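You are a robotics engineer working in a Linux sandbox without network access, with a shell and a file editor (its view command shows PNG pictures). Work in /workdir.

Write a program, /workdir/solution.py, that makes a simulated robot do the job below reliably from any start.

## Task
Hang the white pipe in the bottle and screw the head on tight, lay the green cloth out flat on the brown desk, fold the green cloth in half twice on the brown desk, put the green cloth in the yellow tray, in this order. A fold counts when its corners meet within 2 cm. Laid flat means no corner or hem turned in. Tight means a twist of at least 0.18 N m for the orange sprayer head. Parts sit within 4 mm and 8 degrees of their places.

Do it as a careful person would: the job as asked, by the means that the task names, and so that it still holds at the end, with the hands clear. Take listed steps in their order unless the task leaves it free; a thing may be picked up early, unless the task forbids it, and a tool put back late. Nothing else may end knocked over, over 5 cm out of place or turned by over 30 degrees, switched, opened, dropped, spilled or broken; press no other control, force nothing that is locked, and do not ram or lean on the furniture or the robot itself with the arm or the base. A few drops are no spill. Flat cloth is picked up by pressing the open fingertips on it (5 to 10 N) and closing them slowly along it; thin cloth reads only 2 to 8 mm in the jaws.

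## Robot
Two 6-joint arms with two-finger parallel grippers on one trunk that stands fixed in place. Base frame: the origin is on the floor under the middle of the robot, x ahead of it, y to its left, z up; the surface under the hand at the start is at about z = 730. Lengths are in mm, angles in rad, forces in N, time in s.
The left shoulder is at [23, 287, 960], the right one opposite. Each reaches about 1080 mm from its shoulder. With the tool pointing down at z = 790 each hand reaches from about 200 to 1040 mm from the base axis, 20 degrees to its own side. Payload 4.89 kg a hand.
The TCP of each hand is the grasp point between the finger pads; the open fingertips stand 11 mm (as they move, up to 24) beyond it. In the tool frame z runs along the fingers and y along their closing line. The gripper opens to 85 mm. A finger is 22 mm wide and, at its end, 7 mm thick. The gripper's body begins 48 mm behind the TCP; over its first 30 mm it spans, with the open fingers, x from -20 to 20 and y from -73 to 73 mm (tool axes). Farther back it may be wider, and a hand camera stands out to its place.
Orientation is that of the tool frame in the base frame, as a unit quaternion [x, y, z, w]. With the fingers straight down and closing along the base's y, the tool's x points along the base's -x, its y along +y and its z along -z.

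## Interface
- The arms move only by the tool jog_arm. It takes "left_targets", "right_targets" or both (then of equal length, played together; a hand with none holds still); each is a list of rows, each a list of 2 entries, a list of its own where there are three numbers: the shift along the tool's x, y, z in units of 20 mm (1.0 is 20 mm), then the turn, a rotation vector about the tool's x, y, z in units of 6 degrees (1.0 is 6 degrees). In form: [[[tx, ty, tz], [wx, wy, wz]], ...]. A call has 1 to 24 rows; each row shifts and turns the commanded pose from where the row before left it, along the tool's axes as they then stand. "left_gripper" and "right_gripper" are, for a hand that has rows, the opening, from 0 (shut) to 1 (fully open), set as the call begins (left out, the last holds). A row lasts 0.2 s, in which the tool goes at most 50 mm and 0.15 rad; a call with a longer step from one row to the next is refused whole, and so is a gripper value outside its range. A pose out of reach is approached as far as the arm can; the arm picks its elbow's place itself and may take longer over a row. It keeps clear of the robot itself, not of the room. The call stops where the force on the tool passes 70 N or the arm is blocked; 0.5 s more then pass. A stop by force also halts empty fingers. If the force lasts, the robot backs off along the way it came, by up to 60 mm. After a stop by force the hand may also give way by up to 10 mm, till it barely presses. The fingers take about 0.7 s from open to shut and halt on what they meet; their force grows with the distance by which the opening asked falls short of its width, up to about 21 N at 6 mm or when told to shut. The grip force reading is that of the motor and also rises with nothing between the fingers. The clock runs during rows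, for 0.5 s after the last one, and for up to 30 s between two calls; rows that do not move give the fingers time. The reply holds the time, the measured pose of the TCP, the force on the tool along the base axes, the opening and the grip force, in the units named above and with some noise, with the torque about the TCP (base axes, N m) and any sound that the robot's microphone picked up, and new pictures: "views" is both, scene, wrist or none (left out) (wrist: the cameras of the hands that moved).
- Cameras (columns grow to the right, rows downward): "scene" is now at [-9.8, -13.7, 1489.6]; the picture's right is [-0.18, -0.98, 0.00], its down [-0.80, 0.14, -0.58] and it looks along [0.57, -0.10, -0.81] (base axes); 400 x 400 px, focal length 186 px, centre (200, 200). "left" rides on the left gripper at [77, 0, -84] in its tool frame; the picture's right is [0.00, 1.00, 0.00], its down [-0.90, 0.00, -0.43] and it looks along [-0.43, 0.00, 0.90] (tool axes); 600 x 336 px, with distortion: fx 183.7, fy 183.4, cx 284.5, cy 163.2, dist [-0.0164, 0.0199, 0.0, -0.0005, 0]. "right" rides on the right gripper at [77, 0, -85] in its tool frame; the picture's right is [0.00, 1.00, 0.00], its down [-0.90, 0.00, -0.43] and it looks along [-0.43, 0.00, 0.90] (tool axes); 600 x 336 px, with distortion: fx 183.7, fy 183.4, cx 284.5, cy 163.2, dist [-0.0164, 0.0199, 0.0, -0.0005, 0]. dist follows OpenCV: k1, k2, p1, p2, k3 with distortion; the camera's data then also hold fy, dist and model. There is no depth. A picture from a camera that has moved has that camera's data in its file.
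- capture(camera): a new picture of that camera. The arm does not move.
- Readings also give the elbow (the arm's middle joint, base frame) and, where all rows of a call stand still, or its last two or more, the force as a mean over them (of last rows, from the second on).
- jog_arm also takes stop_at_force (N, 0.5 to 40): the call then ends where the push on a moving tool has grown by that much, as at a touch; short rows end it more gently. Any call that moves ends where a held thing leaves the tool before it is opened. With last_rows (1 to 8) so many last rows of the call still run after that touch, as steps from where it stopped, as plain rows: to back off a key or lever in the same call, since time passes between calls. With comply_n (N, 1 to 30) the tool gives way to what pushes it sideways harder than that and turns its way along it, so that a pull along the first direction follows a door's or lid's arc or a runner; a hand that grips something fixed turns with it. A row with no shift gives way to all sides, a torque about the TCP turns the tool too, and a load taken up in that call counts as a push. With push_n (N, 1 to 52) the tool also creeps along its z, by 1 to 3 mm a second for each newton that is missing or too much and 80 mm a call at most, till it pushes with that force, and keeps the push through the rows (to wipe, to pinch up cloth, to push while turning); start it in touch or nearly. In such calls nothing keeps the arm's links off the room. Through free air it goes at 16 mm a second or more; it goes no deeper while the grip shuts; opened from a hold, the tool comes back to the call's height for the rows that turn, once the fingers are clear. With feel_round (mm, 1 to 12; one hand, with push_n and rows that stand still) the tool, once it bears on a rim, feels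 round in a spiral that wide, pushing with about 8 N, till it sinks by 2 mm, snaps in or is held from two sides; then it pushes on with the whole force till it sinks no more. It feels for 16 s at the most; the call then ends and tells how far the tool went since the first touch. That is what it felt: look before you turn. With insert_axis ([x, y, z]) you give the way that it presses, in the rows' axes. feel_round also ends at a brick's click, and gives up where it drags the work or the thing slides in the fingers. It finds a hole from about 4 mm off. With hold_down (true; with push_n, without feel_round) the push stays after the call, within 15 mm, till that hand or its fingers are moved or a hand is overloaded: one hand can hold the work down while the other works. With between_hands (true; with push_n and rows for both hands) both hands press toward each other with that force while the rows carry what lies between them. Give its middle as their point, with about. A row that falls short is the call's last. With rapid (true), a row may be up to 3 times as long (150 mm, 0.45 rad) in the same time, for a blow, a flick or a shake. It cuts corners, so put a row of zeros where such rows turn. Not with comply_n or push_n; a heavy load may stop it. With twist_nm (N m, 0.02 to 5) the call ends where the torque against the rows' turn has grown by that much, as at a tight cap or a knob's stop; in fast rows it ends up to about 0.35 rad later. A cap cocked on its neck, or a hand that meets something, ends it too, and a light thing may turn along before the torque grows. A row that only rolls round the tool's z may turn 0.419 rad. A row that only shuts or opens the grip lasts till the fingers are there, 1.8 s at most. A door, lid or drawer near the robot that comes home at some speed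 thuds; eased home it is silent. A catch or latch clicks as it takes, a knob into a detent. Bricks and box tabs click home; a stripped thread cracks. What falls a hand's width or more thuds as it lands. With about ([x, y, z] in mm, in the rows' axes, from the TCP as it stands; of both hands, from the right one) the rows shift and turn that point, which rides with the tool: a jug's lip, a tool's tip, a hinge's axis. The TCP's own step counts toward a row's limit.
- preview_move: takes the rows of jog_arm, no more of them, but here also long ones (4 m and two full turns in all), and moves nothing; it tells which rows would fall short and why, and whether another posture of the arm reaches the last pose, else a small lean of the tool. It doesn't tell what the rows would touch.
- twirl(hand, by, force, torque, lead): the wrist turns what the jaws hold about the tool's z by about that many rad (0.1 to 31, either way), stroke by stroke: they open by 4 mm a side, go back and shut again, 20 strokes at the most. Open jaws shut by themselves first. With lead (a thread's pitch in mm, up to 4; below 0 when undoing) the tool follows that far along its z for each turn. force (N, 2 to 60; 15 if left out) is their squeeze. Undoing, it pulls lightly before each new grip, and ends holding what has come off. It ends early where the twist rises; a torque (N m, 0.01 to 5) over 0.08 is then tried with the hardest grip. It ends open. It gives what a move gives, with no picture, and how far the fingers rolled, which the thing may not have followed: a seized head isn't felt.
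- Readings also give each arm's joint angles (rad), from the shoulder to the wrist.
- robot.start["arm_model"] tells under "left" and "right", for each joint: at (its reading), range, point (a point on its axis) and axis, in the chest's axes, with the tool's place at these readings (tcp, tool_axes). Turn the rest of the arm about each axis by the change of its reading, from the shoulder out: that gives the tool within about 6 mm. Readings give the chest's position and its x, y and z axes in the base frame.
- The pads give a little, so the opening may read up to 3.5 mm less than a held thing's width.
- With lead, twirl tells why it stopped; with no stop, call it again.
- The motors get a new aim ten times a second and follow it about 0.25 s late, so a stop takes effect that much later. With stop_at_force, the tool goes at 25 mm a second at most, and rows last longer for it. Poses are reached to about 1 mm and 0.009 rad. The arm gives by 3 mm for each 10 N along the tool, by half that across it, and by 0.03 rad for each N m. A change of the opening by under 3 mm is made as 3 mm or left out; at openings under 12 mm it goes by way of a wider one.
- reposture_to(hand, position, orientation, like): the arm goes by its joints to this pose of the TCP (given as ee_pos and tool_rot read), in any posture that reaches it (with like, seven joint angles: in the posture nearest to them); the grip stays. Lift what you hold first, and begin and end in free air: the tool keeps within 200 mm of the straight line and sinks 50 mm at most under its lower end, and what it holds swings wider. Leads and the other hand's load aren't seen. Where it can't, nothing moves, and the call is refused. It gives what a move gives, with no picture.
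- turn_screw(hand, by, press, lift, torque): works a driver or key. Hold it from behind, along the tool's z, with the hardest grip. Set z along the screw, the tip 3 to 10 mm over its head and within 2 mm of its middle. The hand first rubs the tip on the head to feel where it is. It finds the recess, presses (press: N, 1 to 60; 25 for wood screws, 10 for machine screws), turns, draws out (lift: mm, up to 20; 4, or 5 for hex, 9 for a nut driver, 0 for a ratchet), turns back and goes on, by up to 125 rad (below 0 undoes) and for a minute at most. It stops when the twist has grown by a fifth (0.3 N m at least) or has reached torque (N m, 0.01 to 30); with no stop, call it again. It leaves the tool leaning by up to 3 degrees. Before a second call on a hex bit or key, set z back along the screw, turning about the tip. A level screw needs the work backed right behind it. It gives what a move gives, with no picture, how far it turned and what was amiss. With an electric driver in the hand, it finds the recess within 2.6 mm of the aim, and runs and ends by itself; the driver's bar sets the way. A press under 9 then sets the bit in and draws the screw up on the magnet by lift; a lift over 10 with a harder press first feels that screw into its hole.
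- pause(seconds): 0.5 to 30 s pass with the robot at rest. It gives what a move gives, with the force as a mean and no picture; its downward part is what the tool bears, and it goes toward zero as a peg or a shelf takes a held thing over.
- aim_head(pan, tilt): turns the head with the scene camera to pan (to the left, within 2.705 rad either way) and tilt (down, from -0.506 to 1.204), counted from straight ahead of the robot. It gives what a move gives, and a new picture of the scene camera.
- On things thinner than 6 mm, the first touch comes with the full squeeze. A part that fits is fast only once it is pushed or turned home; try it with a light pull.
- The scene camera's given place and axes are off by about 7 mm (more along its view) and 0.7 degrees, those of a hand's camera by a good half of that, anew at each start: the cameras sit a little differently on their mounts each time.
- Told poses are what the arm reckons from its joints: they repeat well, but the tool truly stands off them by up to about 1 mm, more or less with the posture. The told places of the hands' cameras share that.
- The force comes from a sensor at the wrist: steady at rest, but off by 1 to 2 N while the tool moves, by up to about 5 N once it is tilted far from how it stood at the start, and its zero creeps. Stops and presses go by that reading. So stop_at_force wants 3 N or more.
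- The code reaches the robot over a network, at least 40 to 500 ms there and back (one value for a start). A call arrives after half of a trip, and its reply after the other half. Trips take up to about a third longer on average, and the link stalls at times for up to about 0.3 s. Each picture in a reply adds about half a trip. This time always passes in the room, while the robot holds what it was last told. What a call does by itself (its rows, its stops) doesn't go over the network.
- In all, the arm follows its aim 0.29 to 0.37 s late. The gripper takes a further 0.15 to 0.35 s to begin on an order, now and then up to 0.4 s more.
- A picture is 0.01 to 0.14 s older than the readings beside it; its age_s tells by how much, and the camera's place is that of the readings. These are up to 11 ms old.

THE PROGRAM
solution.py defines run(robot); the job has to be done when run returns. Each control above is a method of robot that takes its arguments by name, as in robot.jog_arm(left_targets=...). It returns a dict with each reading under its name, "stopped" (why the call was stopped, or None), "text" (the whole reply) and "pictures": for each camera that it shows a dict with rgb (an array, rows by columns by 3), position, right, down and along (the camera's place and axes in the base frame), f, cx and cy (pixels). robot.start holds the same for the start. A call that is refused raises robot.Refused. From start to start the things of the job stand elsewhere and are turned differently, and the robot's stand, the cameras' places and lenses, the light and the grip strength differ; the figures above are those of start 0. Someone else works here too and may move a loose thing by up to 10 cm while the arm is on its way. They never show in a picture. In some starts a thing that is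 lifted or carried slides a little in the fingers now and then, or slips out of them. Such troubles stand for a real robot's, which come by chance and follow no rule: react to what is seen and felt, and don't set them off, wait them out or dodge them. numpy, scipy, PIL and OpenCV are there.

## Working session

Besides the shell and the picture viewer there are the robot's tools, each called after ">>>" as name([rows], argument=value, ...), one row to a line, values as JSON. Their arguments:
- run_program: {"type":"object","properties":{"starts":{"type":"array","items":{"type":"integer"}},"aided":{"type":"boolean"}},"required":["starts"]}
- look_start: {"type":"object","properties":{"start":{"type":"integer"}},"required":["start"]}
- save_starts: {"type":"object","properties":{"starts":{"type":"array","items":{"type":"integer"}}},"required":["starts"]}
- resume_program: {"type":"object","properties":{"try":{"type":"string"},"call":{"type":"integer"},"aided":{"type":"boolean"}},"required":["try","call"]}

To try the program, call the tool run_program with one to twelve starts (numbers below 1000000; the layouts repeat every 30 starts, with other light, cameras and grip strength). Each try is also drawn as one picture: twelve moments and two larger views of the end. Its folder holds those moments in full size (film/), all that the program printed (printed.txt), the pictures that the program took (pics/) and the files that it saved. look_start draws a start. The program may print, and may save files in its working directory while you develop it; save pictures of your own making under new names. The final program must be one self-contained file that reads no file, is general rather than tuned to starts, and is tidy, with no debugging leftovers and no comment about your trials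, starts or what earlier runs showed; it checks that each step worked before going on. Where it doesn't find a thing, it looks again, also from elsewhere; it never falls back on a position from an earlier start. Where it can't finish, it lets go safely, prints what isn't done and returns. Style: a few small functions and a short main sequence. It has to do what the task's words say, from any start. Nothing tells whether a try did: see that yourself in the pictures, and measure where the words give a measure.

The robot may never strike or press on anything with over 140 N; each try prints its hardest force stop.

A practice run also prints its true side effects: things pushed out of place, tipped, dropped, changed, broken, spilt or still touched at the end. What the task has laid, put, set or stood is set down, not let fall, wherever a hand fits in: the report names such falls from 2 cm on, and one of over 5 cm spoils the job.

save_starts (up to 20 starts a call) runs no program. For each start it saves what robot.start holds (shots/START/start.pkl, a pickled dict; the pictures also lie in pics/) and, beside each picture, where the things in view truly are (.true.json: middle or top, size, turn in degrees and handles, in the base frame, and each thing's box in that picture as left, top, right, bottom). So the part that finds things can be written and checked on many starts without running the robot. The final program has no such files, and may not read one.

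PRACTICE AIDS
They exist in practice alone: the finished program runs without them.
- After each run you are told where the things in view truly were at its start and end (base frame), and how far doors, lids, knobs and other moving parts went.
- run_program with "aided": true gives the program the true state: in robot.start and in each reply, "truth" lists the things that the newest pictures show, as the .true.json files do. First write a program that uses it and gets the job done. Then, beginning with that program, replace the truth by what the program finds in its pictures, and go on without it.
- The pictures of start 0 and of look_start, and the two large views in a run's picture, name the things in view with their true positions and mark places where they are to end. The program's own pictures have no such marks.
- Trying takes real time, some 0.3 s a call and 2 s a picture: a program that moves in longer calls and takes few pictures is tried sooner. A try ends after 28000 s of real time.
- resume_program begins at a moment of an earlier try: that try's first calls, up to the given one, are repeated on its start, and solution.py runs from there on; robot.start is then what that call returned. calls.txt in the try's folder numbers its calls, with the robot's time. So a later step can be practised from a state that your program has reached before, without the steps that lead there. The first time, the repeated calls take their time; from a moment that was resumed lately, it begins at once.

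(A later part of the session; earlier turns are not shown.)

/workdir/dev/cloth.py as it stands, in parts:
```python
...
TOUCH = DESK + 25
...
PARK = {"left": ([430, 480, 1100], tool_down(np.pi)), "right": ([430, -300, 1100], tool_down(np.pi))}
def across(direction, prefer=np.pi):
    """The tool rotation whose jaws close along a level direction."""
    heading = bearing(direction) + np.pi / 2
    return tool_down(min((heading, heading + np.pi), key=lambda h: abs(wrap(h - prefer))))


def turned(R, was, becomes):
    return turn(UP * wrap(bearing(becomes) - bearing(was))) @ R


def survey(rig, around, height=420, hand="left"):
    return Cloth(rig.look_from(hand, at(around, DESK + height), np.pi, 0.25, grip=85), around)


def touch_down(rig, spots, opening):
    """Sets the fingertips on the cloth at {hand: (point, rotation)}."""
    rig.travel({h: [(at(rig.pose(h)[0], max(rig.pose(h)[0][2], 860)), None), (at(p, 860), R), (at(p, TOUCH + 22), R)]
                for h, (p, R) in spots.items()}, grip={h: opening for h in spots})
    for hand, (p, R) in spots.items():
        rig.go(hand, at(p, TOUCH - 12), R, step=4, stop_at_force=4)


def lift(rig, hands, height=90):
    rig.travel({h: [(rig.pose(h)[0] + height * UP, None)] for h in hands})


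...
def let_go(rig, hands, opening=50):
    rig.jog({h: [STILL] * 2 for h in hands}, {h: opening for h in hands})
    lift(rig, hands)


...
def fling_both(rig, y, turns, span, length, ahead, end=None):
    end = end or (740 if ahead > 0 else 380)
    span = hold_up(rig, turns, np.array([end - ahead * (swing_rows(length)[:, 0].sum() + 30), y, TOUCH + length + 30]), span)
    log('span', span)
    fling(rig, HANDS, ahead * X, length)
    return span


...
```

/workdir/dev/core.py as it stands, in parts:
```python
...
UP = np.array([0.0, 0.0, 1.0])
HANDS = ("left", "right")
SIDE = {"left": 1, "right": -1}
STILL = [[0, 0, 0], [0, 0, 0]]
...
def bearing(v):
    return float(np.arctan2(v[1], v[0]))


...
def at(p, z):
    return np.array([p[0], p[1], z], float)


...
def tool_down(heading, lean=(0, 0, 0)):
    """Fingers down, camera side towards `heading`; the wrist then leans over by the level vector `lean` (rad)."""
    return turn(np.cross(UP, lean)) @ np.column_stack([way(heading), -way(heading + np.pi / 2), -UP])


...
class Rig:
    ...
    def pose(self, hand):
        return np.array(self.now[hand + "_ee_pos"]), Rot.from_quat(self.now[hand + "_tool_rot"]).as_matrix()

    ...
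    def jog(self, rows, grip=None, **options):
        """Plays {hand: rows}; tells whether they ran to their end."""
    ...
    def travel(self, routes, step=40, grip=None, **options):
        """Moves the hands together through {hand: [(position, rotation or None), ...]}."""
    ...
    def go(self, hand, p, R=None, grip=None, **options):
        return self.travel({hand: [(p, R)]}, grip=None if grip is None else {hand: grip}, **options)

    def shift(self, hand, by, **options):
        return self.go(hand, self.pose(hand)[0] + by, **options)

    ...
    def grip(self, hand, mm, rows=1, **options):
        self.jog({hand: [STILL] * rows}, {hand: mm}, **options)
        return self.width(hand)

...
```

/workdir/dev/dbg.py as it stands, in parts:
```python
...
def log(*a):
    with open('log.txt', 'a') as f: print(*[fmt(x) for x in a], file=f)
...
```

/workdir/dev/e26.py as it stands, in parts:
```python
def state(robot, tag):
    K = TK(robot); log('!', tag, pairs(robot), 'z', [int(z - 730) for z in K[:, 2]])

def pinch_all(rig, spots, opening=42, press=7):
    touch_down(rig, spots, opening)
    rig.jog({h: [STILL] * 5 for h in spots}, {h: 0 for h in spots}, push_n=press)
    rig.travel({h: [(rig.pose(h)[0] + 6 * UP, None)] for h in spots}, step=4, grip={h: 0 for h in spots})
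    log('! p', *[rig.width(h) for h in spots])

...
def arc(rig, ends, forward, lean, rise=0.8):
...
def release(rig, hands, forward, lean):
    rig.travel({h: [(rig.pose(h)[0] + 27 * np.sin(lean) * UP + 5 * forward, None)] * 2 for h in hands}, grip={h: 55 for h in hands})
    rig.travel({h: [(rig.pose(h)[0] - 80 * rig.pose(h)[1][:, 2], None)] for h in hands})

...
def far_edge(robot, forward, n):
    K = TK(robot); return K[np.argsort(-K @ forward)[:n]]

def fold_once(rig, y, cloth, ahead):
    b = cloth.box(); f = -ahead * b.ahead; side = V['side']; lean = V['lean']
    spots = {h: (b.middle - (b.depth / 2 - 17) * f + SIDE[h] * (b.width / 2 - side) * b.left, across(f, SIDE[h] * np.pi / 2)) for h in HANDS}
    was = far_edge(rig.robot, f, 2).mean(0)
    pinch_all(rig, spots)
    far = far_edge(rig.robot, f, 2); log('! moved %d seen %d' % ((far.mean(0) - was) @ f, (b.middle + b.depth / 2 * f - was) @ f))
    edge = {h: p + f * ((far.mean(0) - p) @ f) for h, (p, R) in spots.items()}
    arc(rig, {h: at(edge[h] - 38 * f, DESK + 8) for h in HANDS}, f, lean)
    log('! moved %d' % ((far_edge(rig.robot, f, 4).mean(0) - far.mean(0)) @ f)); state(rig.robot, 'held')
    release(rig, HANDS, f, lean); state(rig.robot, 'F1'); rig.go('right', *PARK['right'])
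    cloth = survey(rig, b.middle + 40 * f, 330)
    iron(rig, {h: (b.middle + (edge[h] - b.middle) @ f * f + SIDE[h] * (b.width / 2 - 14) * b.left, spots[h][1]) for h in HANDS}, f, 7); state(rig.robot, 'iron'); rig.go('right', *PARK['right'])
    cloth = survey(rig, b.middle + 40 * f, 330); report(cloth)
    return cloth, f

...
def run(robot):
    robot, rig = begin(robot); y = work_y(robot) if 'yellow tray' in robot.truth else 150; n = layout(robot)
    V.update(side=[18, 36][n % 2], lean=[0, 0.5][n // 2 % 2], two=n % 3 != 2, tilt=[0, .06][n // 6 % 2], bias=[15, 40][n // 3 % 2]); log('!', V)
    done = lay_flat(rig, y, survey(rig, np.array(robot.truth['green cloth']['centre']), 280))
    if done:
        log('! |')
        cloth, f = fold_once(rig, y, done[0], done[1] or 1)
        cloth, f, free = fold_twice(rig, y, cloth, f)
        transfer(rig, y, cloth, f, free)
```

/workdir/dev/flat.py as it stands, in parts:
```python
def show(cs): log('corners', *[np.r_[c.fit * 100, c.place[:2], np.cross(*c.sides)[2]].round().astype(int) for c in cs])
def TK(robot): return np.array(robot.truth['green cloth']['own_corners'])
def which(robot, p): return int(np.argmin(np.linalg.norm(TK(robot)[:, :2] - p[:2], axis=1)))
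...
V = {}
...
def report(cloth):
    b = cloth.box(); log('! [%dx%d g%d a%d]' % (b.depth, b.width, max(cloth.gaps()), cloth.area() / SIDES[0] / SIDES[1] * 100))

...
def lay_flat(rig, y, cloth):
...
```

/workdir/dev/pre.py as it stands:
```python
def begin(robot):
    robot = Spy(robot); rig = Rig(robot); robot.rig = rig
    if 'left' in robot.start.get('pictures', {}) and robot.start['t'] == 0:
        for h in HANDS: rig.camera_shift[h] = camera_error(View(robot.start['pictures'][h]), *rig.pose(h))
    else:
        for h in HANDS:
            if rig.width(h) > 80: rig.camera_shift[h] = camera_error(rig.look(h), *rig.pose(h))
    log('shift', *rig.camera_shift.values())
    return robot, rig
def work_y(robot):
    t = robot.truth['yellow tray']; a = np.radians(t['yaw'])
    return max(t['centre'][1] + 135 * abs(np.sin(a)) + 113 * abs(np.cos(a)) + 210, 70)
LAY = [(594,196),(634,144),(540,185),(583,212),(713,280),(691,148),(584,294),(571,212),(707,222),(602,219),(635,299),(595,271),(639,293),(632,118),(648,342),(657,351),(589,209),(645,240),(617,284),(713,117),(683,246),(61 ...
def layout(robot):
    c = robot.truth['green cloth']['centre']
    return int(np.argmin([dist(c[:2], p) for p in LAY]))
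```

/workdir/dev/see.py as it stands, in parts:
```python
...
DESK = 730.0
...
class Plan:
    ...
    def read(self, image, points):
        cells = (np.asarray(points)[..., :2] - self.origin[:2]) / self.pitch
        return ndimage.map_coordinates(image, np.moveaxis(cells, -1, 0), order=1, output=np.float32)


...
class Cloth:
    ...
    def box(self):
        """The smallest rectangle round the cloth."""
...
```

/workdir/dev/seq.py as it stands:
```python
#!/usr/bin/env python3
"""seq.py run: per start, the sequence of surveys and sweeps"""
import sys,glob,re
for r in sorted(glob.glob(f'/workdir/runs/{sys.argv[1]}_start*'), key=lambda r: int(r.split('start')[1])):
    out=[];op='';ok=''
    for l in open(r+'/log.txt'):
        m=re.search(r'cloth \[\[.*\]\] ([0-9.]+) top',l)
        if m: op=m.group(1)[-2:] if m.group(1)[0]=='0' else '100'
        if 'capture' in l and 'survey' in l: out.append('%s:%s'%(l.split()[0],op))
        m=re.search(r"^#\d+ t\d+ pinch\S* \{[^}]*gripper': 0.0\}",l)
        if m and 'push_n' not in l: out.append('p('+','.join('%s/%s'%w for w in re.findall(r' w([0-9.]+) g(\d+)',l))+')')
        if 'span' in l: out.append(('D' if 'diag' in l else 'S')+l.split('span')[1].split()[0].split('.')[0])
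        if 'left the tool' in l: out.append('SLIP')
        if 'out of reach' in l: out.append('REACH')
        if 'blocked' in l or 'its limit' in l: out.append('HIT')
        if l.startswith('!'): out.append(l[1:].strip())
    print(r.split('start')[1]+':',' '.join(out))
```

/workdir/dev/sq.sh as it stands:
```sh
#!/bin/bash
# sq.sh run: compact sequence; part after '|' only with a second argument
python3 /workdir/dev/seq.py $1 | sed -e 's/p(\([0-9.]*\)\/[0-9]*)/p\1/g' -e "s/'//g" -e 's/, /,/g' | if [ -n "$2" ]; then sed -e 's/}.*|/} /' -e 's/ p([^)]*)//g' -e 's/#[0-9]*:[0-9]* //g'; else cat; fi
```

View /workdir/tmp/m.png

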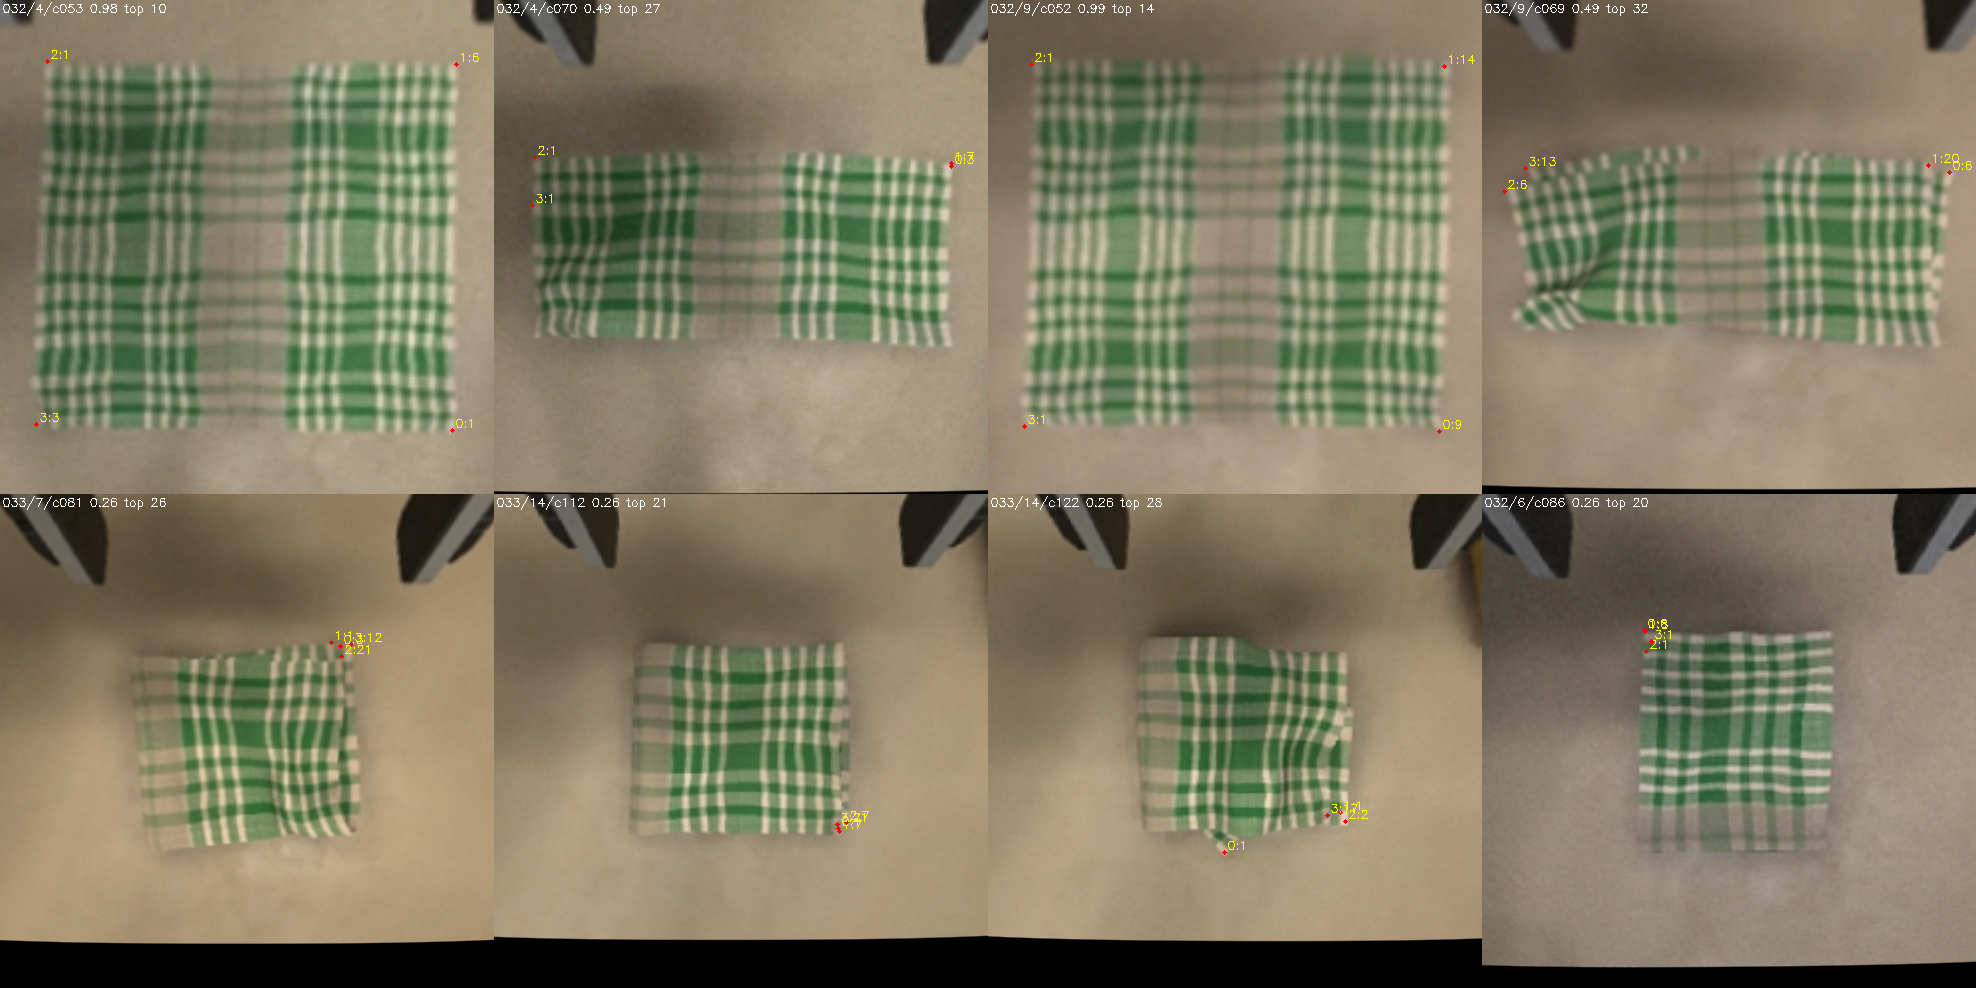

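```bash
cd /workdir/dev; python3 - <<'E'
s=open('e26.py').read()
open('arc.py','w').write(s[:s.index('def fold_once')].replace("'z', [int(z - 730) for z in K[:, 2]])","'z', [int(z - 730) for z in K[:, 2]], 't%d' % (robot.truth['green cloth']['top_z'] - 730))"))
E
cat > e27.py <<'E'

def press(rig, spots, force=8):
    touch_down(rig, spots, 0)
    rig.jog({h: [STILL] * 2 for h in spots}, push_n=force)
    lift(rig, spots, 60)

def fold_once(rig, y, cloth, ahead):
    b = cloth.box(); state(rig.robot, 'flat')
    if V['iron']:
        press(rig, {h: (b.middle + ahead * (b.depth / 2 - 19) * b.ahead + SIDE[h] * (b.width / 2 - 18) * b.left, across(b.ahead, SIDE[h] * np.pi / 2)) for h in HANDS})
        state(rig.robot, 'pressed')
    pinch_all(rig, {h: (b.middle + SIDE[h] * (b.width / 2 - 14) * b.left, across(b.ahead, SIDE[h] * np.pi / 2)) for h in HANDS}, 52, 7)
    fling_both(rig, y, {h: turned(rig.pose(h)[1], b.ahead, X) for h in HANDS}, b.width - 30, b.depth / 2 - 15, ahead, 540 + 70 * ahead)
    let_go(rig, HANDS, 35); rig.go('right', *PARK['right']); state(rig.robot, 'F1')
    cloth = survey(rig, [520, y, 0], 330); report(cloth)
    return cloth, -ahead * X

def fold_twice(rig, y, cloth, free):
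    b = cloth.box(); f = -b.left; lean = V['lean']; free = b.ahead * np.sign(free @ b.ahead)
    p = b.middle - (b.width / 2 - 38) * f + (b.depth / 2 - 49) * free
    pinch_all(rig, {'left': (p, tool_down(bearing(-b.ahead)))}, 56, V['press'])
    rig.shift('left', 30 * UP, step=10); state(rig.robot, 'up')
    far = far_edge(rig.robot, f, 2).mean(0); D = (far - p) @ f; log('! D%d' % D)
    arc(rig, {'left': at(p + (2 * D - b.width - 2) * f, DESK + 14)}, f, lean, 0.75); state(rig.robot, 'held')
    release(rig, ['left'], f, lean); state(rig.robot, 'F2')
    cloth = survey(rig, b.middle + 70 * f, 280)
    R = tool_down(bearing(-b.ahead)); end = p + D * f
    rig.travel({'left': [(at(end - 85 * f, 850), R), (at(end - 85 * f, TOUCH + 16), R)]}, grip={'left': 0})
    rig.go('left', at(end - 30 * f, TOUCH + 10), R, step=8)
    rig.jog({'left': [STILL] * 3}, push_n=6); lift(rig, ['left'], 60); state(rig.robot, 'iron')
    cloth = survey(rig, b.middle + 70 * f, 280); report(cloth)
    return cloth, f, free

def transfer(rig, y, cloth, f, free):
    b = cloth.box(); f = -b.left; free = b.ahead * np.sign(free @ b.ahead)
    p = b.middle + (b.width / 2 - 40) * f + (b.depth / 2 - V['side']) * free
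    pinch_all(rig, {'left': (p, tool_down(bearing(-b.ahead)))}, 56, V['press'])
    rig.travel({'left': [(at(p - 60 * f, TOUCH + 100), None), (at(p - 100 * f, TOUCH + 200), None), (at(p - 60 * f + 50 * X, TOUCH + 200), None), (at(p - 90 * f, TOUCH + 115), None)]}, step=20); state(rig.robot, 'air')
    rig.travel({'left': [(at(p - 75 * f, TOUCH + 90), None), (at(p - 30 * f, TOUCH + 45), None), (at(p + 20 * f, TOUCH + 10), None)]}, step=12)
    rig.grip('left', 50, 3); state(rig.robot, 'open'); lift(rig, ['left']); state(rig.robot, 'T')
    cloth = survey(rig, b.middle + 20 * f, 280); report(cloth)

def run(robot):
    robot, rig = begin(robot); y = work_y(robot) if 'yellow tray' in robot.truth else 150; n = layout(robot)
    V.update(iron=n % 3 != 0, lean=[0.5, 0.9][n % 2], press=[10, 20][n // 2 % 2], side=[30, 49][n // 4 % 2]); log('!', V)
    done = lay_flat(rig, y, survey(rig, np.array(robot.truth['green cloth']['centre']), 280))
    if done:
        log('! |')
        cloth, f = fold_once(rig, y, done[0], done[1] or 1)
        cloth, f, free = fold_twice(rig, y, cloth, f)
        transfer(rig, y, cloth, f, free)
E
./mk.sh core.py see.py cloth.py dbg.py pre.py flat.py arc.py e27.py; python3 -c "import ast;ast.parse(open('/workdir/solution.py').read())"
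```

```text
(no output)
```

>>> run_program(starts=[0,1,4,5,6,7,9,15,16,17,18,19], aided=true)

```text
start 0: the program ran to its end; ended at 215 s after 91 calls; force stops 0; side effects: none; picture: runs/034_start0/film.png
truly, at the start (base frame, mm): small bottle middle [513.0, -252.0, 809.0], turned 88.0 degrees; suction pipe middle [563.0, -395.0, 741.0], turned 88.0 degrees; orange sprayer head middle [613.0, -270.0, 764.0], turned 88.0 degrees; green cloth middle [594.0, 196.0, 753.0], its own corners [[619.0, 189.0, 734.0], [629.0, 97.0, 747.0], [576.0, 127.0, 737.0], [641.0, 296.0, 732.0]], 19% lying open; brown desk top [613.0, -95.0, 730.0], turned -90.0 degrees; round tray top [566.0, -333.0, 734.0], turned 88.0 degrees; yellow tray middle [566.0, -333.0, 756.0], turned 88.0 degrees
truly, at the end (base frame, mm): small bottle middle [513.0, -252.0, 809.0], turned 88.0 degrees; suction pipe middle [563.0, -395.0, 741.0], turned 88.0 degrees; orange sprayer head middle [613.0, -270.0, 764.0], turned 88.0 degrees; green cloth middle [562.0, 18.0, 738.0], its own corners [[629.0, -27.0, 731.0], [641.0, -12.0, 736.0], [582.0, -70.0, 760.0], [590.0, -38.0, 753.0]], 27% lying open; brown desk top [613.0, -95.0, 730.0], turned -90.0 degrees; round tray top [566.0, -333.0, 734.0], turned 88.0 degrees; yellow tray middle [566.0, -333.0, 756.0], turned 88.0 degrees

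start 1: the program ran to its end; ended at 239 s after 97 calls; force stops 0; side effects: none; picture: runs/034_start1/film.png
truly, at the start (base frame, mm): small bottle middle [596.0, -223.0, 809.0], turned 64.0 degrees; suction pipe middle [582.0, -373.0, 741.0], turned 64.0 degrees; orange sprayer head middle [679.0, -281.0, 764.0], turned 64.0 degrees; green cloth middle [634.0, 144.0, 752.0], its own corners [[660.0, 129.0, 731.0], [658.0, 44.0, 746.0], [577.0, 119.0, 761.0], [695.0, 241.0, 732.0]], 22% lying open; brown desk top [713.0, -145.0, 730.0], turned -90.0 degrees; round tray top [610.0, -319.0, 734.0], turned 64.0 degrees; yellow tray middle [610.0, -319.0, 756.0], turned 64.0 degrees
truly, at the end (base frame, mm): small bottle middle [596.0, -223.0, 809.0], turned 64.0 degrees; suction pipe middle [582.0, -373.0, 741.0], turned 64.0 degrees; orange sprayer head middle [679.0, -281.0, 764.0], turned 64.0 degrees; green cloth middle [556.0, 14.0, 741.0], its own corners [[605.0, -32.0, 731.0], [606.0, -32.0, 733.0], [579.0, -95.0, 736.0], [590.0, -15.0, 757.0]], 25% lying open; brown desk top [713.0, -145.0, 730.0], turned -90.0 degrees; round tray top [610.0, -319.0, 734.0], turned 64.0 degrees; yellow tray middle [610.0, -319.0, 756.0], turned 64.0 degrees

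start 4: the program ran to its end; ended at 304 s after 116 calls; force stops 0; side effects: none; picture: runs/034_start4/film.png
truly, at the start (base frame, mm): small bottle middle [617.0, -131.0, 809.0], turned 142.0 degrees; suction pipe middle [762.0, -175.0, 741.0], turned 142.0 degrees; orange sprayer head middle [690.0, -62.0, 764.0], turned 142.0 degrees; green cloth middle [713.0, 280.0, 752.0], its own corners [[749.0, 276.0, 732.0], [725.0, 177.0, 756.0], [671.0, 238.0, 731.0], [751.0, 386.0, 732.0]], 20% lying open; brown desk top [713.0, 5.0, 730.0], turned -90.0 degrees; round tray top [714.0, -137.0, 734.0], turned 142.0 degrees; yellow tray middle [714.0, -137.0, 756.0], turned 142.0 degrees
truly, at the end (base frame, mm): small bottle middle [617.0, -131.0, 809.0], turned 142.0 degrees; suction pipe middle [762.0, -175.0, 741.0], turned 142.0 degrees; orange sprayer head middle [690.0, -62.0, 764.0], turned 142.0 degrees; green cloth middle [565.0, 219.0, 741.0], its own corners [[643.0, 301.0, 731.0], [640.0, 147.0, 731.0], [652.0, 233.0, 731.0], [602.0, 184.0, 755.0]], 28% lying open; brown desk top [713.0, 5.0, 730.0], turned -90.0 degrees; round tray top [714.0, -137.0, 734.0], turned 142.0 degrees; yellow tray middle [714.0, -137.0, 756.0], turned 142.0 degrees

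start 5: the program ran to its end; ended at 222 s after 97 calls; force stops 0; side effects: none; picture: runs/034_start5/film.png
truly, at the start (base frame, mm): small bottle middle [686.0, -351.0, 809.0], turned -155.0 degrees; suction pipe middle [792.0, -243.0, 741.0], turned -155.0 degrees; orange sprayer head middle [658.0, -254.0, 764.0], turned -155.0 degrees; green cloth middle [691.0, 148.0, 754.0], its own corners [[717.0, 156.0, 735.0], [756.0, 76.0, 739.0], [649.0, 138.0, 787.0], [696.0, 270.0, 731.0]], 23% lying open; brown desk top [713.0, -145.0, 730.0], turned -90.0 degrees; round tray top [736.0, -268.0, 734.0], turned -155.0 degrees; yellow tray middle [736.0, -268.0, 756.0], turned -155.0 degrees
truly, at the end (base frame, mm): small bottle middle [686.0, -351.0, 809.0], turned -155.0 degrees; suction pipe middle [792.0, -243.0, 741.0], turned -155.0 degrees; orange sprayer head middle [658.0, -254.0, 764.0], turned -155.0 degrees; green cloth middle [535.0, 27.0, 741.0], its own corners [[620.0, -11.0, 743.0], [583.0, -37.0, 731.0], [598.0, 11.0, 750.0], [592.0, 28.0, 748.0]], 21% lying open; brown desk top [713.0, -145.0, 730.0], turned -90.0 degrees; round tray top [736.0, -268.0, 734.0], turned -155.0 degrees; yellow tray middle [736.0, -268.0, 756.0], turned -155.0 degrees

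start 6: the program ran to its end; ended at 229 s after 91 calls; force stops 0; side effects: none; picture: runs/034_start6/film.png
truly, at the start (base frame, mm): small bottle middle [437.0, -352.0, 809.0], turned -162.0 degrees; suction pipe middle [555.0, -257.0, 741.0], turned -162.0 degrees; orange sprayer head middle [421.0, -253.0, 764.0], turned -162.0 degrees; green cloth middle [584.0, 294.0, 752.0], its own corners [[612.0, 296.0, 731.0], [642.0, 221.0, 745.0], [592.0, 204.0, 731.0], [602.0, 397.0, 731.0]], 20% lying open; brown desk top [613.0, -45.0, 730.0], turned -90.0 degrees; round tray top [496.0, -275.0, 734.0], turned -162.0 degrees; yellow tray middle [496.0, -275.0, 756.0], turned -162.0 degrees
truly, at the end (base frame, mm): small bottle middle [437.0, -352.0, 809.0], turned -162.0 degrees; suction pipe middle [555.0, -257.0, 741.0], turned -162.0 degrees; orange sprayer head middle [421.0, -253.0, 764.0], turned -162.0 degrees; green cloth middle [551.0, 33.0, 742.0], its own corners [[479.0, -35.0, 751.0], [465.0, -52.0, 731.0], [471.0, 46.0, 731.0], [555.0, 171.0, 736.0]], 29% lying open; brown desk top [613.0, -45.0, 730.0], turned -90.0 degrees; round tray top [496.0, -275.0, 734.0], turned -162.0 degrees; yellow tray middle [496.0, -275.0, 756.0], turned -162.0 degrees

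start 7: the program ran to its end; ended at 222 s after 97 calls; force stops 0; side effects: none; picture: runs/034_start7/film.png
truly, at the start (base frame, mm): small bottle middle [754.0, -464.0, 809.0], turned -93.0 degrees; suction pipe middle [706.0, -320.0, 741.0], turned -93.0 degrees; orange sprayer head middle [654.0, -444.0, 764.0], turned -93.0 degrees; green cloth middle [571.0, 212.0, 749.0], its own corners [[601.0, 203.0, 731.0], [627.0, 126.0, 739.0], [527.0, 196.0, 766.0], [609.0, 335.0, 732.0]], 23% lying open; brown desk top [663.0, -45.0, 730.0], turned -90.0 degrees; round tray top [702.0, -382.0, 734.0], turned -93.0 degrees; yellow tray middle [702.0, -382.0, 756.0], turned -93.0 degrees
truly, at the end (base frame, mm): small bottle middle [754.0, -464.0, 809.0], turned -93.0 degrees; suction pipe middle [706.0, -320.0, 741.0], turned -93.0 degrees; orange sprayer head middle [654.0, -444.0, 764.0], turned -93.0 degrees; green cloth middle [531.0, -14.0, 739.0], its own corners [[600.0, -65.0, 731.0], [596.0, -70.0, 731.0], [597.0, -84.0, 732.0], [584.0, -8.0, 748.0]], 24% lying open; brown desk top [663.0, -45.0, 730.0], turned -90.0 degrees; round tray top [702.0, -382.0, 734.0], turned -93.0 degrees; yellow tray middle [702.0, -382.0, 756.0], turned -93.0 degrees

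start 9: the program ran to its end; ended at 435 s after 177 calls; force stops 0; side effects: none; picture: runs/034_start9/film.png
truly, at the start (base frame, mm): small bottle middle [610.0, -424.0, 809.0], turned 165.0 degrees; suction pipe middle [761.0, -408.0, 741.0], turned 165.0 degrees; orange sprayer head middle [650.0, -331.0, 764.0], turned 165.0 degrees; green cloth middle [602.0, 219.0, 749.0], its own corners [[633.0, 225.0, 731.0], [660.0, 147.0, 740.0], [547.0, 193.0, 748.0], [613.0, 328.0, 731.0]], 22% lying open; brown desk top [613.0, -45.0, 730.0], turned -90.0 degrees; round tray top [701.0, -391.0, 734.0], turned 165.0 degrees; yellow tray middle [701.0, -391.0, 756.0], turned 165.0 degrees
truly, at the end (base frame, mm): small bottle middle [610.0, -424.0, 809.0], turned 165.0 degrees; suction pipe middle [761.0, -408.0, 741.0], turned 165.0 degrees; orange sprayer head middle [650.0, -331.0, 764.0], turned 165.0 degrees; green cloth middle [557.0, 13.0, 739.0], its own corners [[621.0, -50.0, 733.0], [626.0, -38.0, 741.0], [579.0, -57.0, 751.0], [594.0, -29.0, 747.0]], 26% lying open; brown desk top [613.0, -45.0, 730.0], turned -90.0 degrees; round tray top [701.0, -391.0, 734.0], turned 165.0 degrees; yellow tray middle [701.0, -391.0, 756.0], turned 165.0 degrees

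start 15: the program ran to its end; ended at 202 s after 80 calls; force stops 0; side effects: none; picture: runs/034_start15/film.png
truly, at the start (base frame, mm): small bottle middle [771.0, -363.0, 809.0], turned -34.0 degrees; suction pipe middle [623.0, -328.0, 741.0], turned -34.0 degrees; orange sprayer head middle [702.0, -437.0, 764.0], turned -34.0 degrees; green cloth middle [657.0, 351.0, 756.0], its own corners [[699.0, 347.0, 740.0], [696.0, 268.0, 737.0], [587.0, 325.0, 821.0], [729.0, 423.0, 732.0]], 20% lying open; brown desk top [713.0, 5.0, 730.0], turned -90.0 degrees; round tray top [674.0, -363.0, 734.0], turned -34.0 degrees; yellow tray middle [674.0, -363.0, 756.0], turned -34.0 degrees
truly, at the end (base frame, mm): small bottle middle [771.0, -363.0, 809.0], turned -34.0 degrees; suction pipe middle [623.0, -328.0, 741.0], turned -34.0 degrees; orange sprayer head middle [702.0, -437.0, 764.0], turned -34.0 degrees; green cloth middle [557.0, -7.0, 743.0], its own corners [[481.0, -116.0, 732.0], [493.0, -3.0, 731.0], [502.0, -23.0, 731.0], [508.0, -47.0, 760.0]], 25% lying open; brown desk top [713.0, 5.0, 730.0], turned -90.0 degrees; round tray top [674.0, -363.0, 734.0], turned -34.0 degrees; yellow tray middle [674.0, -363.0, 756.0], turned -34.0 degrees

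start 16: the program ran to its end; ended at 295 s after 126 calls; force stops 0; side effects: none; picture: runs/034_start16/film.png
truly, at the start (base frame, mm): small bottle middle [575.0, -209.0, 809.0], turned 53.0 degrees; suction pipe middle [532.0, -354.0, 741.0], turned 53.0 degrees; orange sprayer head middle [645.0, -282.0, 764.0], turned 53.0 degrees; green cloth middle [589.0, 209.0, 751.0], its own corners [[639.0, 219.0, 738.0], [649.0, 124.0, 746.0], [570.0, 116.0, 731.0], [621.0, 317.0, 732.0]], 25% lying open; brown desk top [663.0, -95.0, 730.0], turned -90.0 degrees; round tray top [570.0, -306.0, 734.0], turned 53.0 degrees; yellow tray middle [570.0, -306.0, 756.0], turned 53.0 degrees
truly, at the end (base frame, mm): small bottle middle [575.0, -209.0, 809.0], turned 53.0 degrees; suction pipe middle [532.0, -354.0, 741.0], turned 53.0 degrees; orange sprayer head middle [645.0, -282.0, 764.0], turned 53.0 degrees; green cloth middle [514.0, 60.0, 745.0], its own corners [[479.0, -34.0, 755.0], [456.0, -40.0, 731.0], [431.0, 20.0, 741.0], [528.0, 172.0, 735.0]], 24% lying open; brown desk top [663.0, -95.0, 730.0], turned -90.0 degrees; round tray top [570.0, -306.0, 734.0], turned 53.0 degrees; yellow tray middle [570.0, -306.0, 756.0], turned 53.0 degrees

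start 17: the program ran to its end; ended at 215 s after 97 calls; force stops 0; side effects: none; picture: runs/034_start17/film.png
truly, at the start (base frame, mm): small bottle middle [739.0, -345.0, 809.0], turned 75.0 degrees; suction pipe middle [755.0, -495.0, 741.0], turned 75.0 degrees; orange sprayer head middle [832.0, -385.0, 764.0], turned 75.0 degrees; green cloth middle [645.0, 240.0, 753.0], its own corners [[684.0, 232.0, 735.0], [671.0, 153.0, 751.0], [582.0, 179.0, 767.0], [693.0, 342.0, 732.0]], 23% lying open; brown desk top [663.0, -95.0, 730.0], turned -90.0 degrees; round tray top [772.0, -436.0, 734.0], turned 75.0 degrees; yellow tray middle [772.0, -436.0, 756.0], turned 75.0 degrees
truly, at the end (base frame, mm): small bottle middle [739.0, -345.0, 809.0], turned 75.0 degrees; suction pipe middle [755.0, -495.0, 741.0], turned 75.0 degrees; orange sprayer head middle [832.0, -385.0, 764.0], turned 75.0 degrees; green cloth middle [542.0, -3.0, 737.0], its own corners [[572.0, -98.0, 731.0], [574.0, -97.0, 732.0], [576.0, -66.0, 740.0], [641.0, 27.0, 731.0]], 29% lying open; brown desk top [663.0, -95.0, 730.0], turned -90.0 degrees; round tray top [772.0, -436.0, 734.0], turned 75.0 degrees

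start 18: the program ran to its end; ended at 376 s after 123 calls; force stops 0; side effects: none; picture: runs/034_start18/film.png
truly, at the start (base frame, mm): small bottle middle [649.0, -154.0, 809.0], turned 137.0 degrees; suction pipe middle [789.0, -211.0, 741.0], turned 137.0 degrees; orange sprayer head middle [728.0, -92.0, 764.0], turned 137.0 degrees; green cloth middle [617.0, 284.0, 753.0], its own corners [[675.0, 263.0, 750.0], [654.0, 193.0, 740.0], [570.0, 248.0, 731.0], [677.0, 356.0, 744.0]], 19% lying open; brown desk top [713.0, 5.0, 730.0], turned -90.0 degrees; round tray top [745.0, -169.0, 734.0], turned 137.0 degrees; yellow tray middle [745.0, -169.0, 756.0], turned 137.0 degrees
truly, at the end (base frame, mm): small bottle middle [649.0, -154.0, 809.0], turned 137.0 degrees; suction pipe middle [789.0, -211.0, 741.0], turned 137.0 degrees; orange sprayer head middle [728.0, -92.0, 764.0], turned 137.0 degrees; green cloth middle [523.0, 243.0, 732.0], its own corners [[401.0, 75.0, 731.0], [619.0, 143.0, 731.0], [648.0, 410.0, 731.0], [379.0, 379.0, 731.0]], 98% lying open; brown desk top [713.0, 5.0, 730.0], turned -90.0 degrees; round tray top [745.0, -169.0, 734.0], turned 137.0 degrees

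start 19: the program ran to its end; ended at 223 s after 97 calls; force stops 0; side effects: none; picture: runs/034_start19/film.png
truly, at the start (base frame, mm): small bottle middle [531.0, -319.0, 809.0], turned 163.0 degrees; suction pipe middle [682.0, -309.0, 741.0], turned 163.0 degrees; orange sprayer head middle [575.0, -228.0, 764.0], turned 163.0 degrees; green cloth middle [713.0, 117.0, 752.0], its own corners [[739.0, 114.0, 731.0], [787.0, 48.0, 741.0], [671.0, 88.0, 763.0], [726.0, 228.0, 732.0]], 21% lying open; brown desk top [713.0, -145.0, 730.0], turned -90.0 degrees; round tray top [624.0, -290.0, 734.0], turned 163.0 degrees; yellow tray middle [624.0, -290.0, 756.0], turned 163.0 degrees
truly, at the end (base frame, mm): small bottle middle [531.0, -319.0, 809.0], turned 163.0 degrees; suction pipe middle [682.0, -309.0, 741.0], turned 163.0 degrees; orange sprayer head middle [575.0, -228.0, 764.0], turned 163.0 degrees; green cloth middle [562.0, 0.0, 743.0], its own corners [[608.0, -59.0, 741.0], [584.0, -81.0, 755.0], [585.0, -50.0, 746.0], [660.0, 36.0, 731.0]], 27% lying open; brown desk top [713.0, -145.0, 730.0], turned -90.0 degrees; round tray top [624.0, -290.0, 734.0], turned 163.0 degrees; yellow tray middle [624.0, -290.0, 756.0], turned 163.0 degrees
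```

```bash
cd /workdir/dev; ./sq.sh 034 1 | cut -c1-900;  W=10 python3 sheet.py 034 5 1.75 175
```

```text
0: {iron: False,lean: 0.5,press: 10,side: 30}  flat [274,414,309,307,408,272] z [1,9,8,1] t9 p 2.80 2.80 S280 F1 [12,317,314,310,307,6] z [1,11,12,7] t12 [140x309 g8 a46] p4.5 p 4.50 up [13,279,272,269,264,20] z [1,12,42,22] t55 D251 held [14,74,78,62,68,14] z [1,12,26,14] t32 F2 [12,58,65,49,57,8] z [1,11,13,12] t23 iron [8,46,65,37,58,33] z [1,6,31,16] t31 [138x126 g18 a18] p13.2 p 13.20 air [29,177,164,167,153,24] z [1,3,146,123] t149 open [19,61,44,76,56,30] z [1,6,31,23] t35 T [19,71,46,87,59,35] z [1,6,31,23] t35 [154x178 g30 a26]
1: {iron: True,lean: 0.9,press: 10,side: 30}  flat [269,408,303,313,413,275] z [19,2,1,1] t19 pressed [273,413,306,313,414,276] z [11,2,1,1] t11 p 2.30 2.30 S278 F1 [3,316,315,315,314,3] z [1,4,7,5] t13 [138x308 g11 a46] p3.5 p 3.50 up [3,262,259,261,258,25] z [1,4,27,3] t58 D244 held [3,71,94,71,94,25] z [1,4,16,11] t40 F2 [3,46,87,45,87,43] z [1,4,10,14] t40 iron [3,26,79,26,78,99] z [1,3,15,17] t46 [136x122 g19 a16] p4.3 p 4.30 air [2,126,144,124,143,41] z [1,3,104,92] t136 open [2,62,37,62,37,83] z [1,3,6,26] t38 T [2,68,34,68,33,83] z [1,3,6,27] t38 [137x170 g31 a22]
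4: {iron: True,lean: 0.5,press: 10,side: 49}  flat [272,410,309,315,418,272] z [11,1,1,1] t11 pressed [273,412,311,315,418,272] z [6,1,1,1] t7 p 2.80 2.80 S244 F1 [278,279,5,5,277,278] z [1,1,1,2] t15 [127x276 g9 a38] p3.2 p 3.20 up [202,203,26,5,221,222] z [10,1,1,29] t63 D198 held [103,104,8,5,102,103] z [17,1,1,19] t45 F2 [101,103,20,5,89,91] z [16,1,1,12] t51 iron [101,103,34,5,89,92] z [16,1,1,9] t41 [127x150 g15 a19] p2.8 p 2.80 air [152,66,137,86,192,148] z [1,2,1,116] t130 open [154,68,113,86,71,68] z [1,2,1,14] t51 T [154,68,126,86,58,74] z [1,1,1,25] t51 [123x195 g42 a20]
5: {iron: True,lean: 0.9,press: 10,side: 49}  flat [268,405,306,310,413,272] z [1,1,1,1] t10 pressed [270,408,308,310,414,272] z [1,1,1,1] t7 p 2.90 2.90 S282 F1 [6,315,314,312,311,4] z [1,1,5,3] t18 [138x310 g14 a46] p3.2 p 3.20 up [5,275,276,272,274,3] z [1,1,33,30] t58 D243 held [6,80,98,76,95,26] z [1,1,25,10] t51 F2 [5,68,97,64,94,34] z [1,1,14,15] t47 iron [6,56,97,53,94,48] z [1,1,28,17] t50 [139x130 g24 a18] p4.5 p 4.50 air [109,145,127,46,42,29] z [9,101,128,99] t148 open [46,33,50,54,69,19] z [13,1,20,19] t53 T [46,31,48,53,67,18] z [13,1,20,18] t53 [153x91 g22 a14]
6: {iron: False,lean: 0.5,press: 20,side: 49}  flat [276,417,315,313,415,270] z [2,1,1,1] t11 p 2.90 2.40 S245 F1 [275,298,39,23,253,276] z [5,5,5,9] t16 [154x294 g23 a44] p12.0 p 12.00 up [223,250,41,28,231,259] z [25,6,5,1] t50 D218 held [70,97,171,29,237,266] z [6,6,5,4] t45 F2 [62,89,178,29,237,266] z [5,6,5,4] t44 iron [31,46,228,28,236,264] z [23,6,5,3] t45 [130x258 g51 a32] p6.4 p 6.40 air [36,153,189,123,186,145] z [152,124,1,4] t159 open [30,81,218,98,240,150] z [21,1,1,6] t50 T [29,83,220,98,240,150] z [21,1,1,6] t50 [135x228 g49 a25]
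7: {iron: True,lean: 0.9,press: 20,side: 49}  flat [274,413,310,312,415,273] z [1,4,1,1] t8 pressed [274,413,310,312,415,273] z [1,4,1,1] t7 p 2.50 2.90 S280 F1 [5,317,316,314,313,6] z [1,6,6,3] t12 [138x310 g8 a46] p10.1 p 10.10 up [6,276,277,273,274,3] z [1,7,31,28] t55 D247 held [6,73,91,68,87,26] z [1,7,26,11] t42 F2 [5,56,87,52,83,34] z [1,5,11,13] t40 iron [4,39,83,35,80,53] z [1,4,28,20] t43 [137x116 g13 a17] p6.1 p 6.10 air [11,43,39,34,45,55] z [100,108,142,107] t153 open [5,26,61,22,64,73] z [1,2,21,17] t50 T [6,19,61,14,65,78] z [1,1,2,18] t45 [136x102 g11 a14]
9: {iron: False,lean: 0.9,press: 10,side: 30}  flat [275,414,314,308,414,273] z [1,7,1,1] t11 p 2.70 2.40 S282 F1 [16,322,314,308,300,12] z [2,10,1,3] t25 [134x314 g27 a43] p6.9 p 6.90 up [18,279,280,262,263,7] z [3,10,27,26] t66 D249 held [19,94,95,78,78,8] z [3,11,19,19] t34 F2 [18,82,86,65,69,7] z [3,11,16,17] t29 iron [16,74,84,59,69,18] z [3,11,27,18] t32 [138x144 g10 a21] p4.5 p 4.50 air [14,174,164,164,152,30] z [3,10,131,107] t145 open [15,46,36,51,33,31] z [3,11,21,17] t32 T [15,46,36,51,33,32] z [3,11,21,17] t32 [166x113 g39 a16]
15: {iron: False,lean: 0.9,press: 20,side: 49}  flat [275,418,313,312,410,268] z [4,1,1,2] t7 p 3.10 2.40 S244 F1 [274,289,17,18,259,273] z [4,1,1,1] t27 [126x285 g22 a38] p4.1 p 4.10 up [234,247,34,20,224,239] z [34,1,1,30] t59 D213 held [88,97,29,20,82,96] z [27,1,1,23] t49 F2 [40,32,79,20,88,97] z [28,1,1,42] t45 iron [41,26,81,21,80,88] z [20,1,1,26] t45 [128x154 g19 a19] p9.6 p 9.60 air [152,157,53,21,112,123] z [150,1,1,101] t150 open [98,81,63,21,37,19] z [43,1,1,16] t61 T [113,95,79,21,54,38] z [2,1,1,30] t58 [124x195 g63 a19]
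16: {iron: True,lean: 0.5,press: 10,side: 30}  flat [272,412,315,310,413,268] z [1,10,1,1] t12 pressed [272,414,315,311,416,274] z [1,10,1,1] t11 p 3.30 2.20 S244 F1 [268,277,3,12,266,275] z [4,14,6,2] t16 [127x274 g10 a38] p5.9 p 5.90 up [210,223,28,15,208,220] z [50,14,4,22] t54 D196 held [78,91,27,15,92,102] z [34,15,6,13] t51 F2 [55,68,25,15,77,87] z [24,15,5,11] t46 iron [34,34,75,16,74,86] z [21,15,5,16] t44 [124x156 g21 a19] p2.2 p 2.20 air [27,158,146,144,160,176] z [127,125,1,5] t149 open [36,63,205,65,223,180] z [30,1,11,5] t57 T [33,73,212,65,223,180] z [25,1,11,5] t57 [133x173 g63 a18]
17: {iron: True,lean: 0.9,press: 10,side: 30}  flat [269,405,304,309,411,271] z [15,1,9,1] t15 pressed [271,408,306,309,411,272] z [9,1,9,1] t9 p 2.90 2.90 S283 F1 [4,311,312,308,309,9] z [1,2,15,6] t15 [140x310 g15 a46] p9.9 p 9.90 up [4,284,276,281,273,27] z [1,2,32,7] t54 D247 held [5,83,193,79,189,114] z [1,2,21,1] t43 F2 [5,84,195,80,191,113] z [1,2,12,1] t37 iron [4,58,197,55,194,140] z [1,2,14,2] t27 [149x239 g68 a29] p2.9 p 2.90 air [6,171,142,166,136,119] z [1,2,120,2] t140 open [2,33,142,32,140,113] z [1,2,10,1] t36 T [2,33,142,32,140,113] z [1,2,10,1] t36 [157x196 g66 a26]
18: {iron: False,lean: 0.5,press: 20,side: 30} p4.5 B1/1 p2.6 S324 tip p2.6 S252 B0/1 p9.9 S242 REACH [228x312 g52 a68] p2.6 p2.6 S276 [281x312 g56 a89] p1.9 p2.6 S276 REACH [274x313 g41 a93] p2.6 p1.9 S276 REACH [271x313 g38 a89] [277x311 g38 a93]
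19: {iron: True,lean: 0.9,press: 20,side: 30}  flat [268,410,302,316,410,272] z [18,7,1,2] t18 pressed [274,415,304,316,410,273] z [2,7,1,1] t9 p 3.10 2.90 S278 F1 [7,318,312,316,310,7] z [1,8,2,1] t15 [139x310 g12 a45] p11.2 p 11.20 up [7,268,292,266,290,26] z [1,7,15,4] t56 D253 held [8,81,207,78,204,131] z [1,8,6,4] t48 F2 [8,78,205,75,202,129] z [1,8,7,1] t43 iron [7,47,193,42,190,151] z [1,7,18,4] t48 [147x246 g76 a29] p4.3 p 4.30 air [13,18,123,14,134,141] z [110,118,125,1] t142 open [36,23,106,37,139,107] z [10,26,16,1] t52 T [35,25,108,32,141,115] z [11,25,16,1] t50 [134x217 g61 a25]
```

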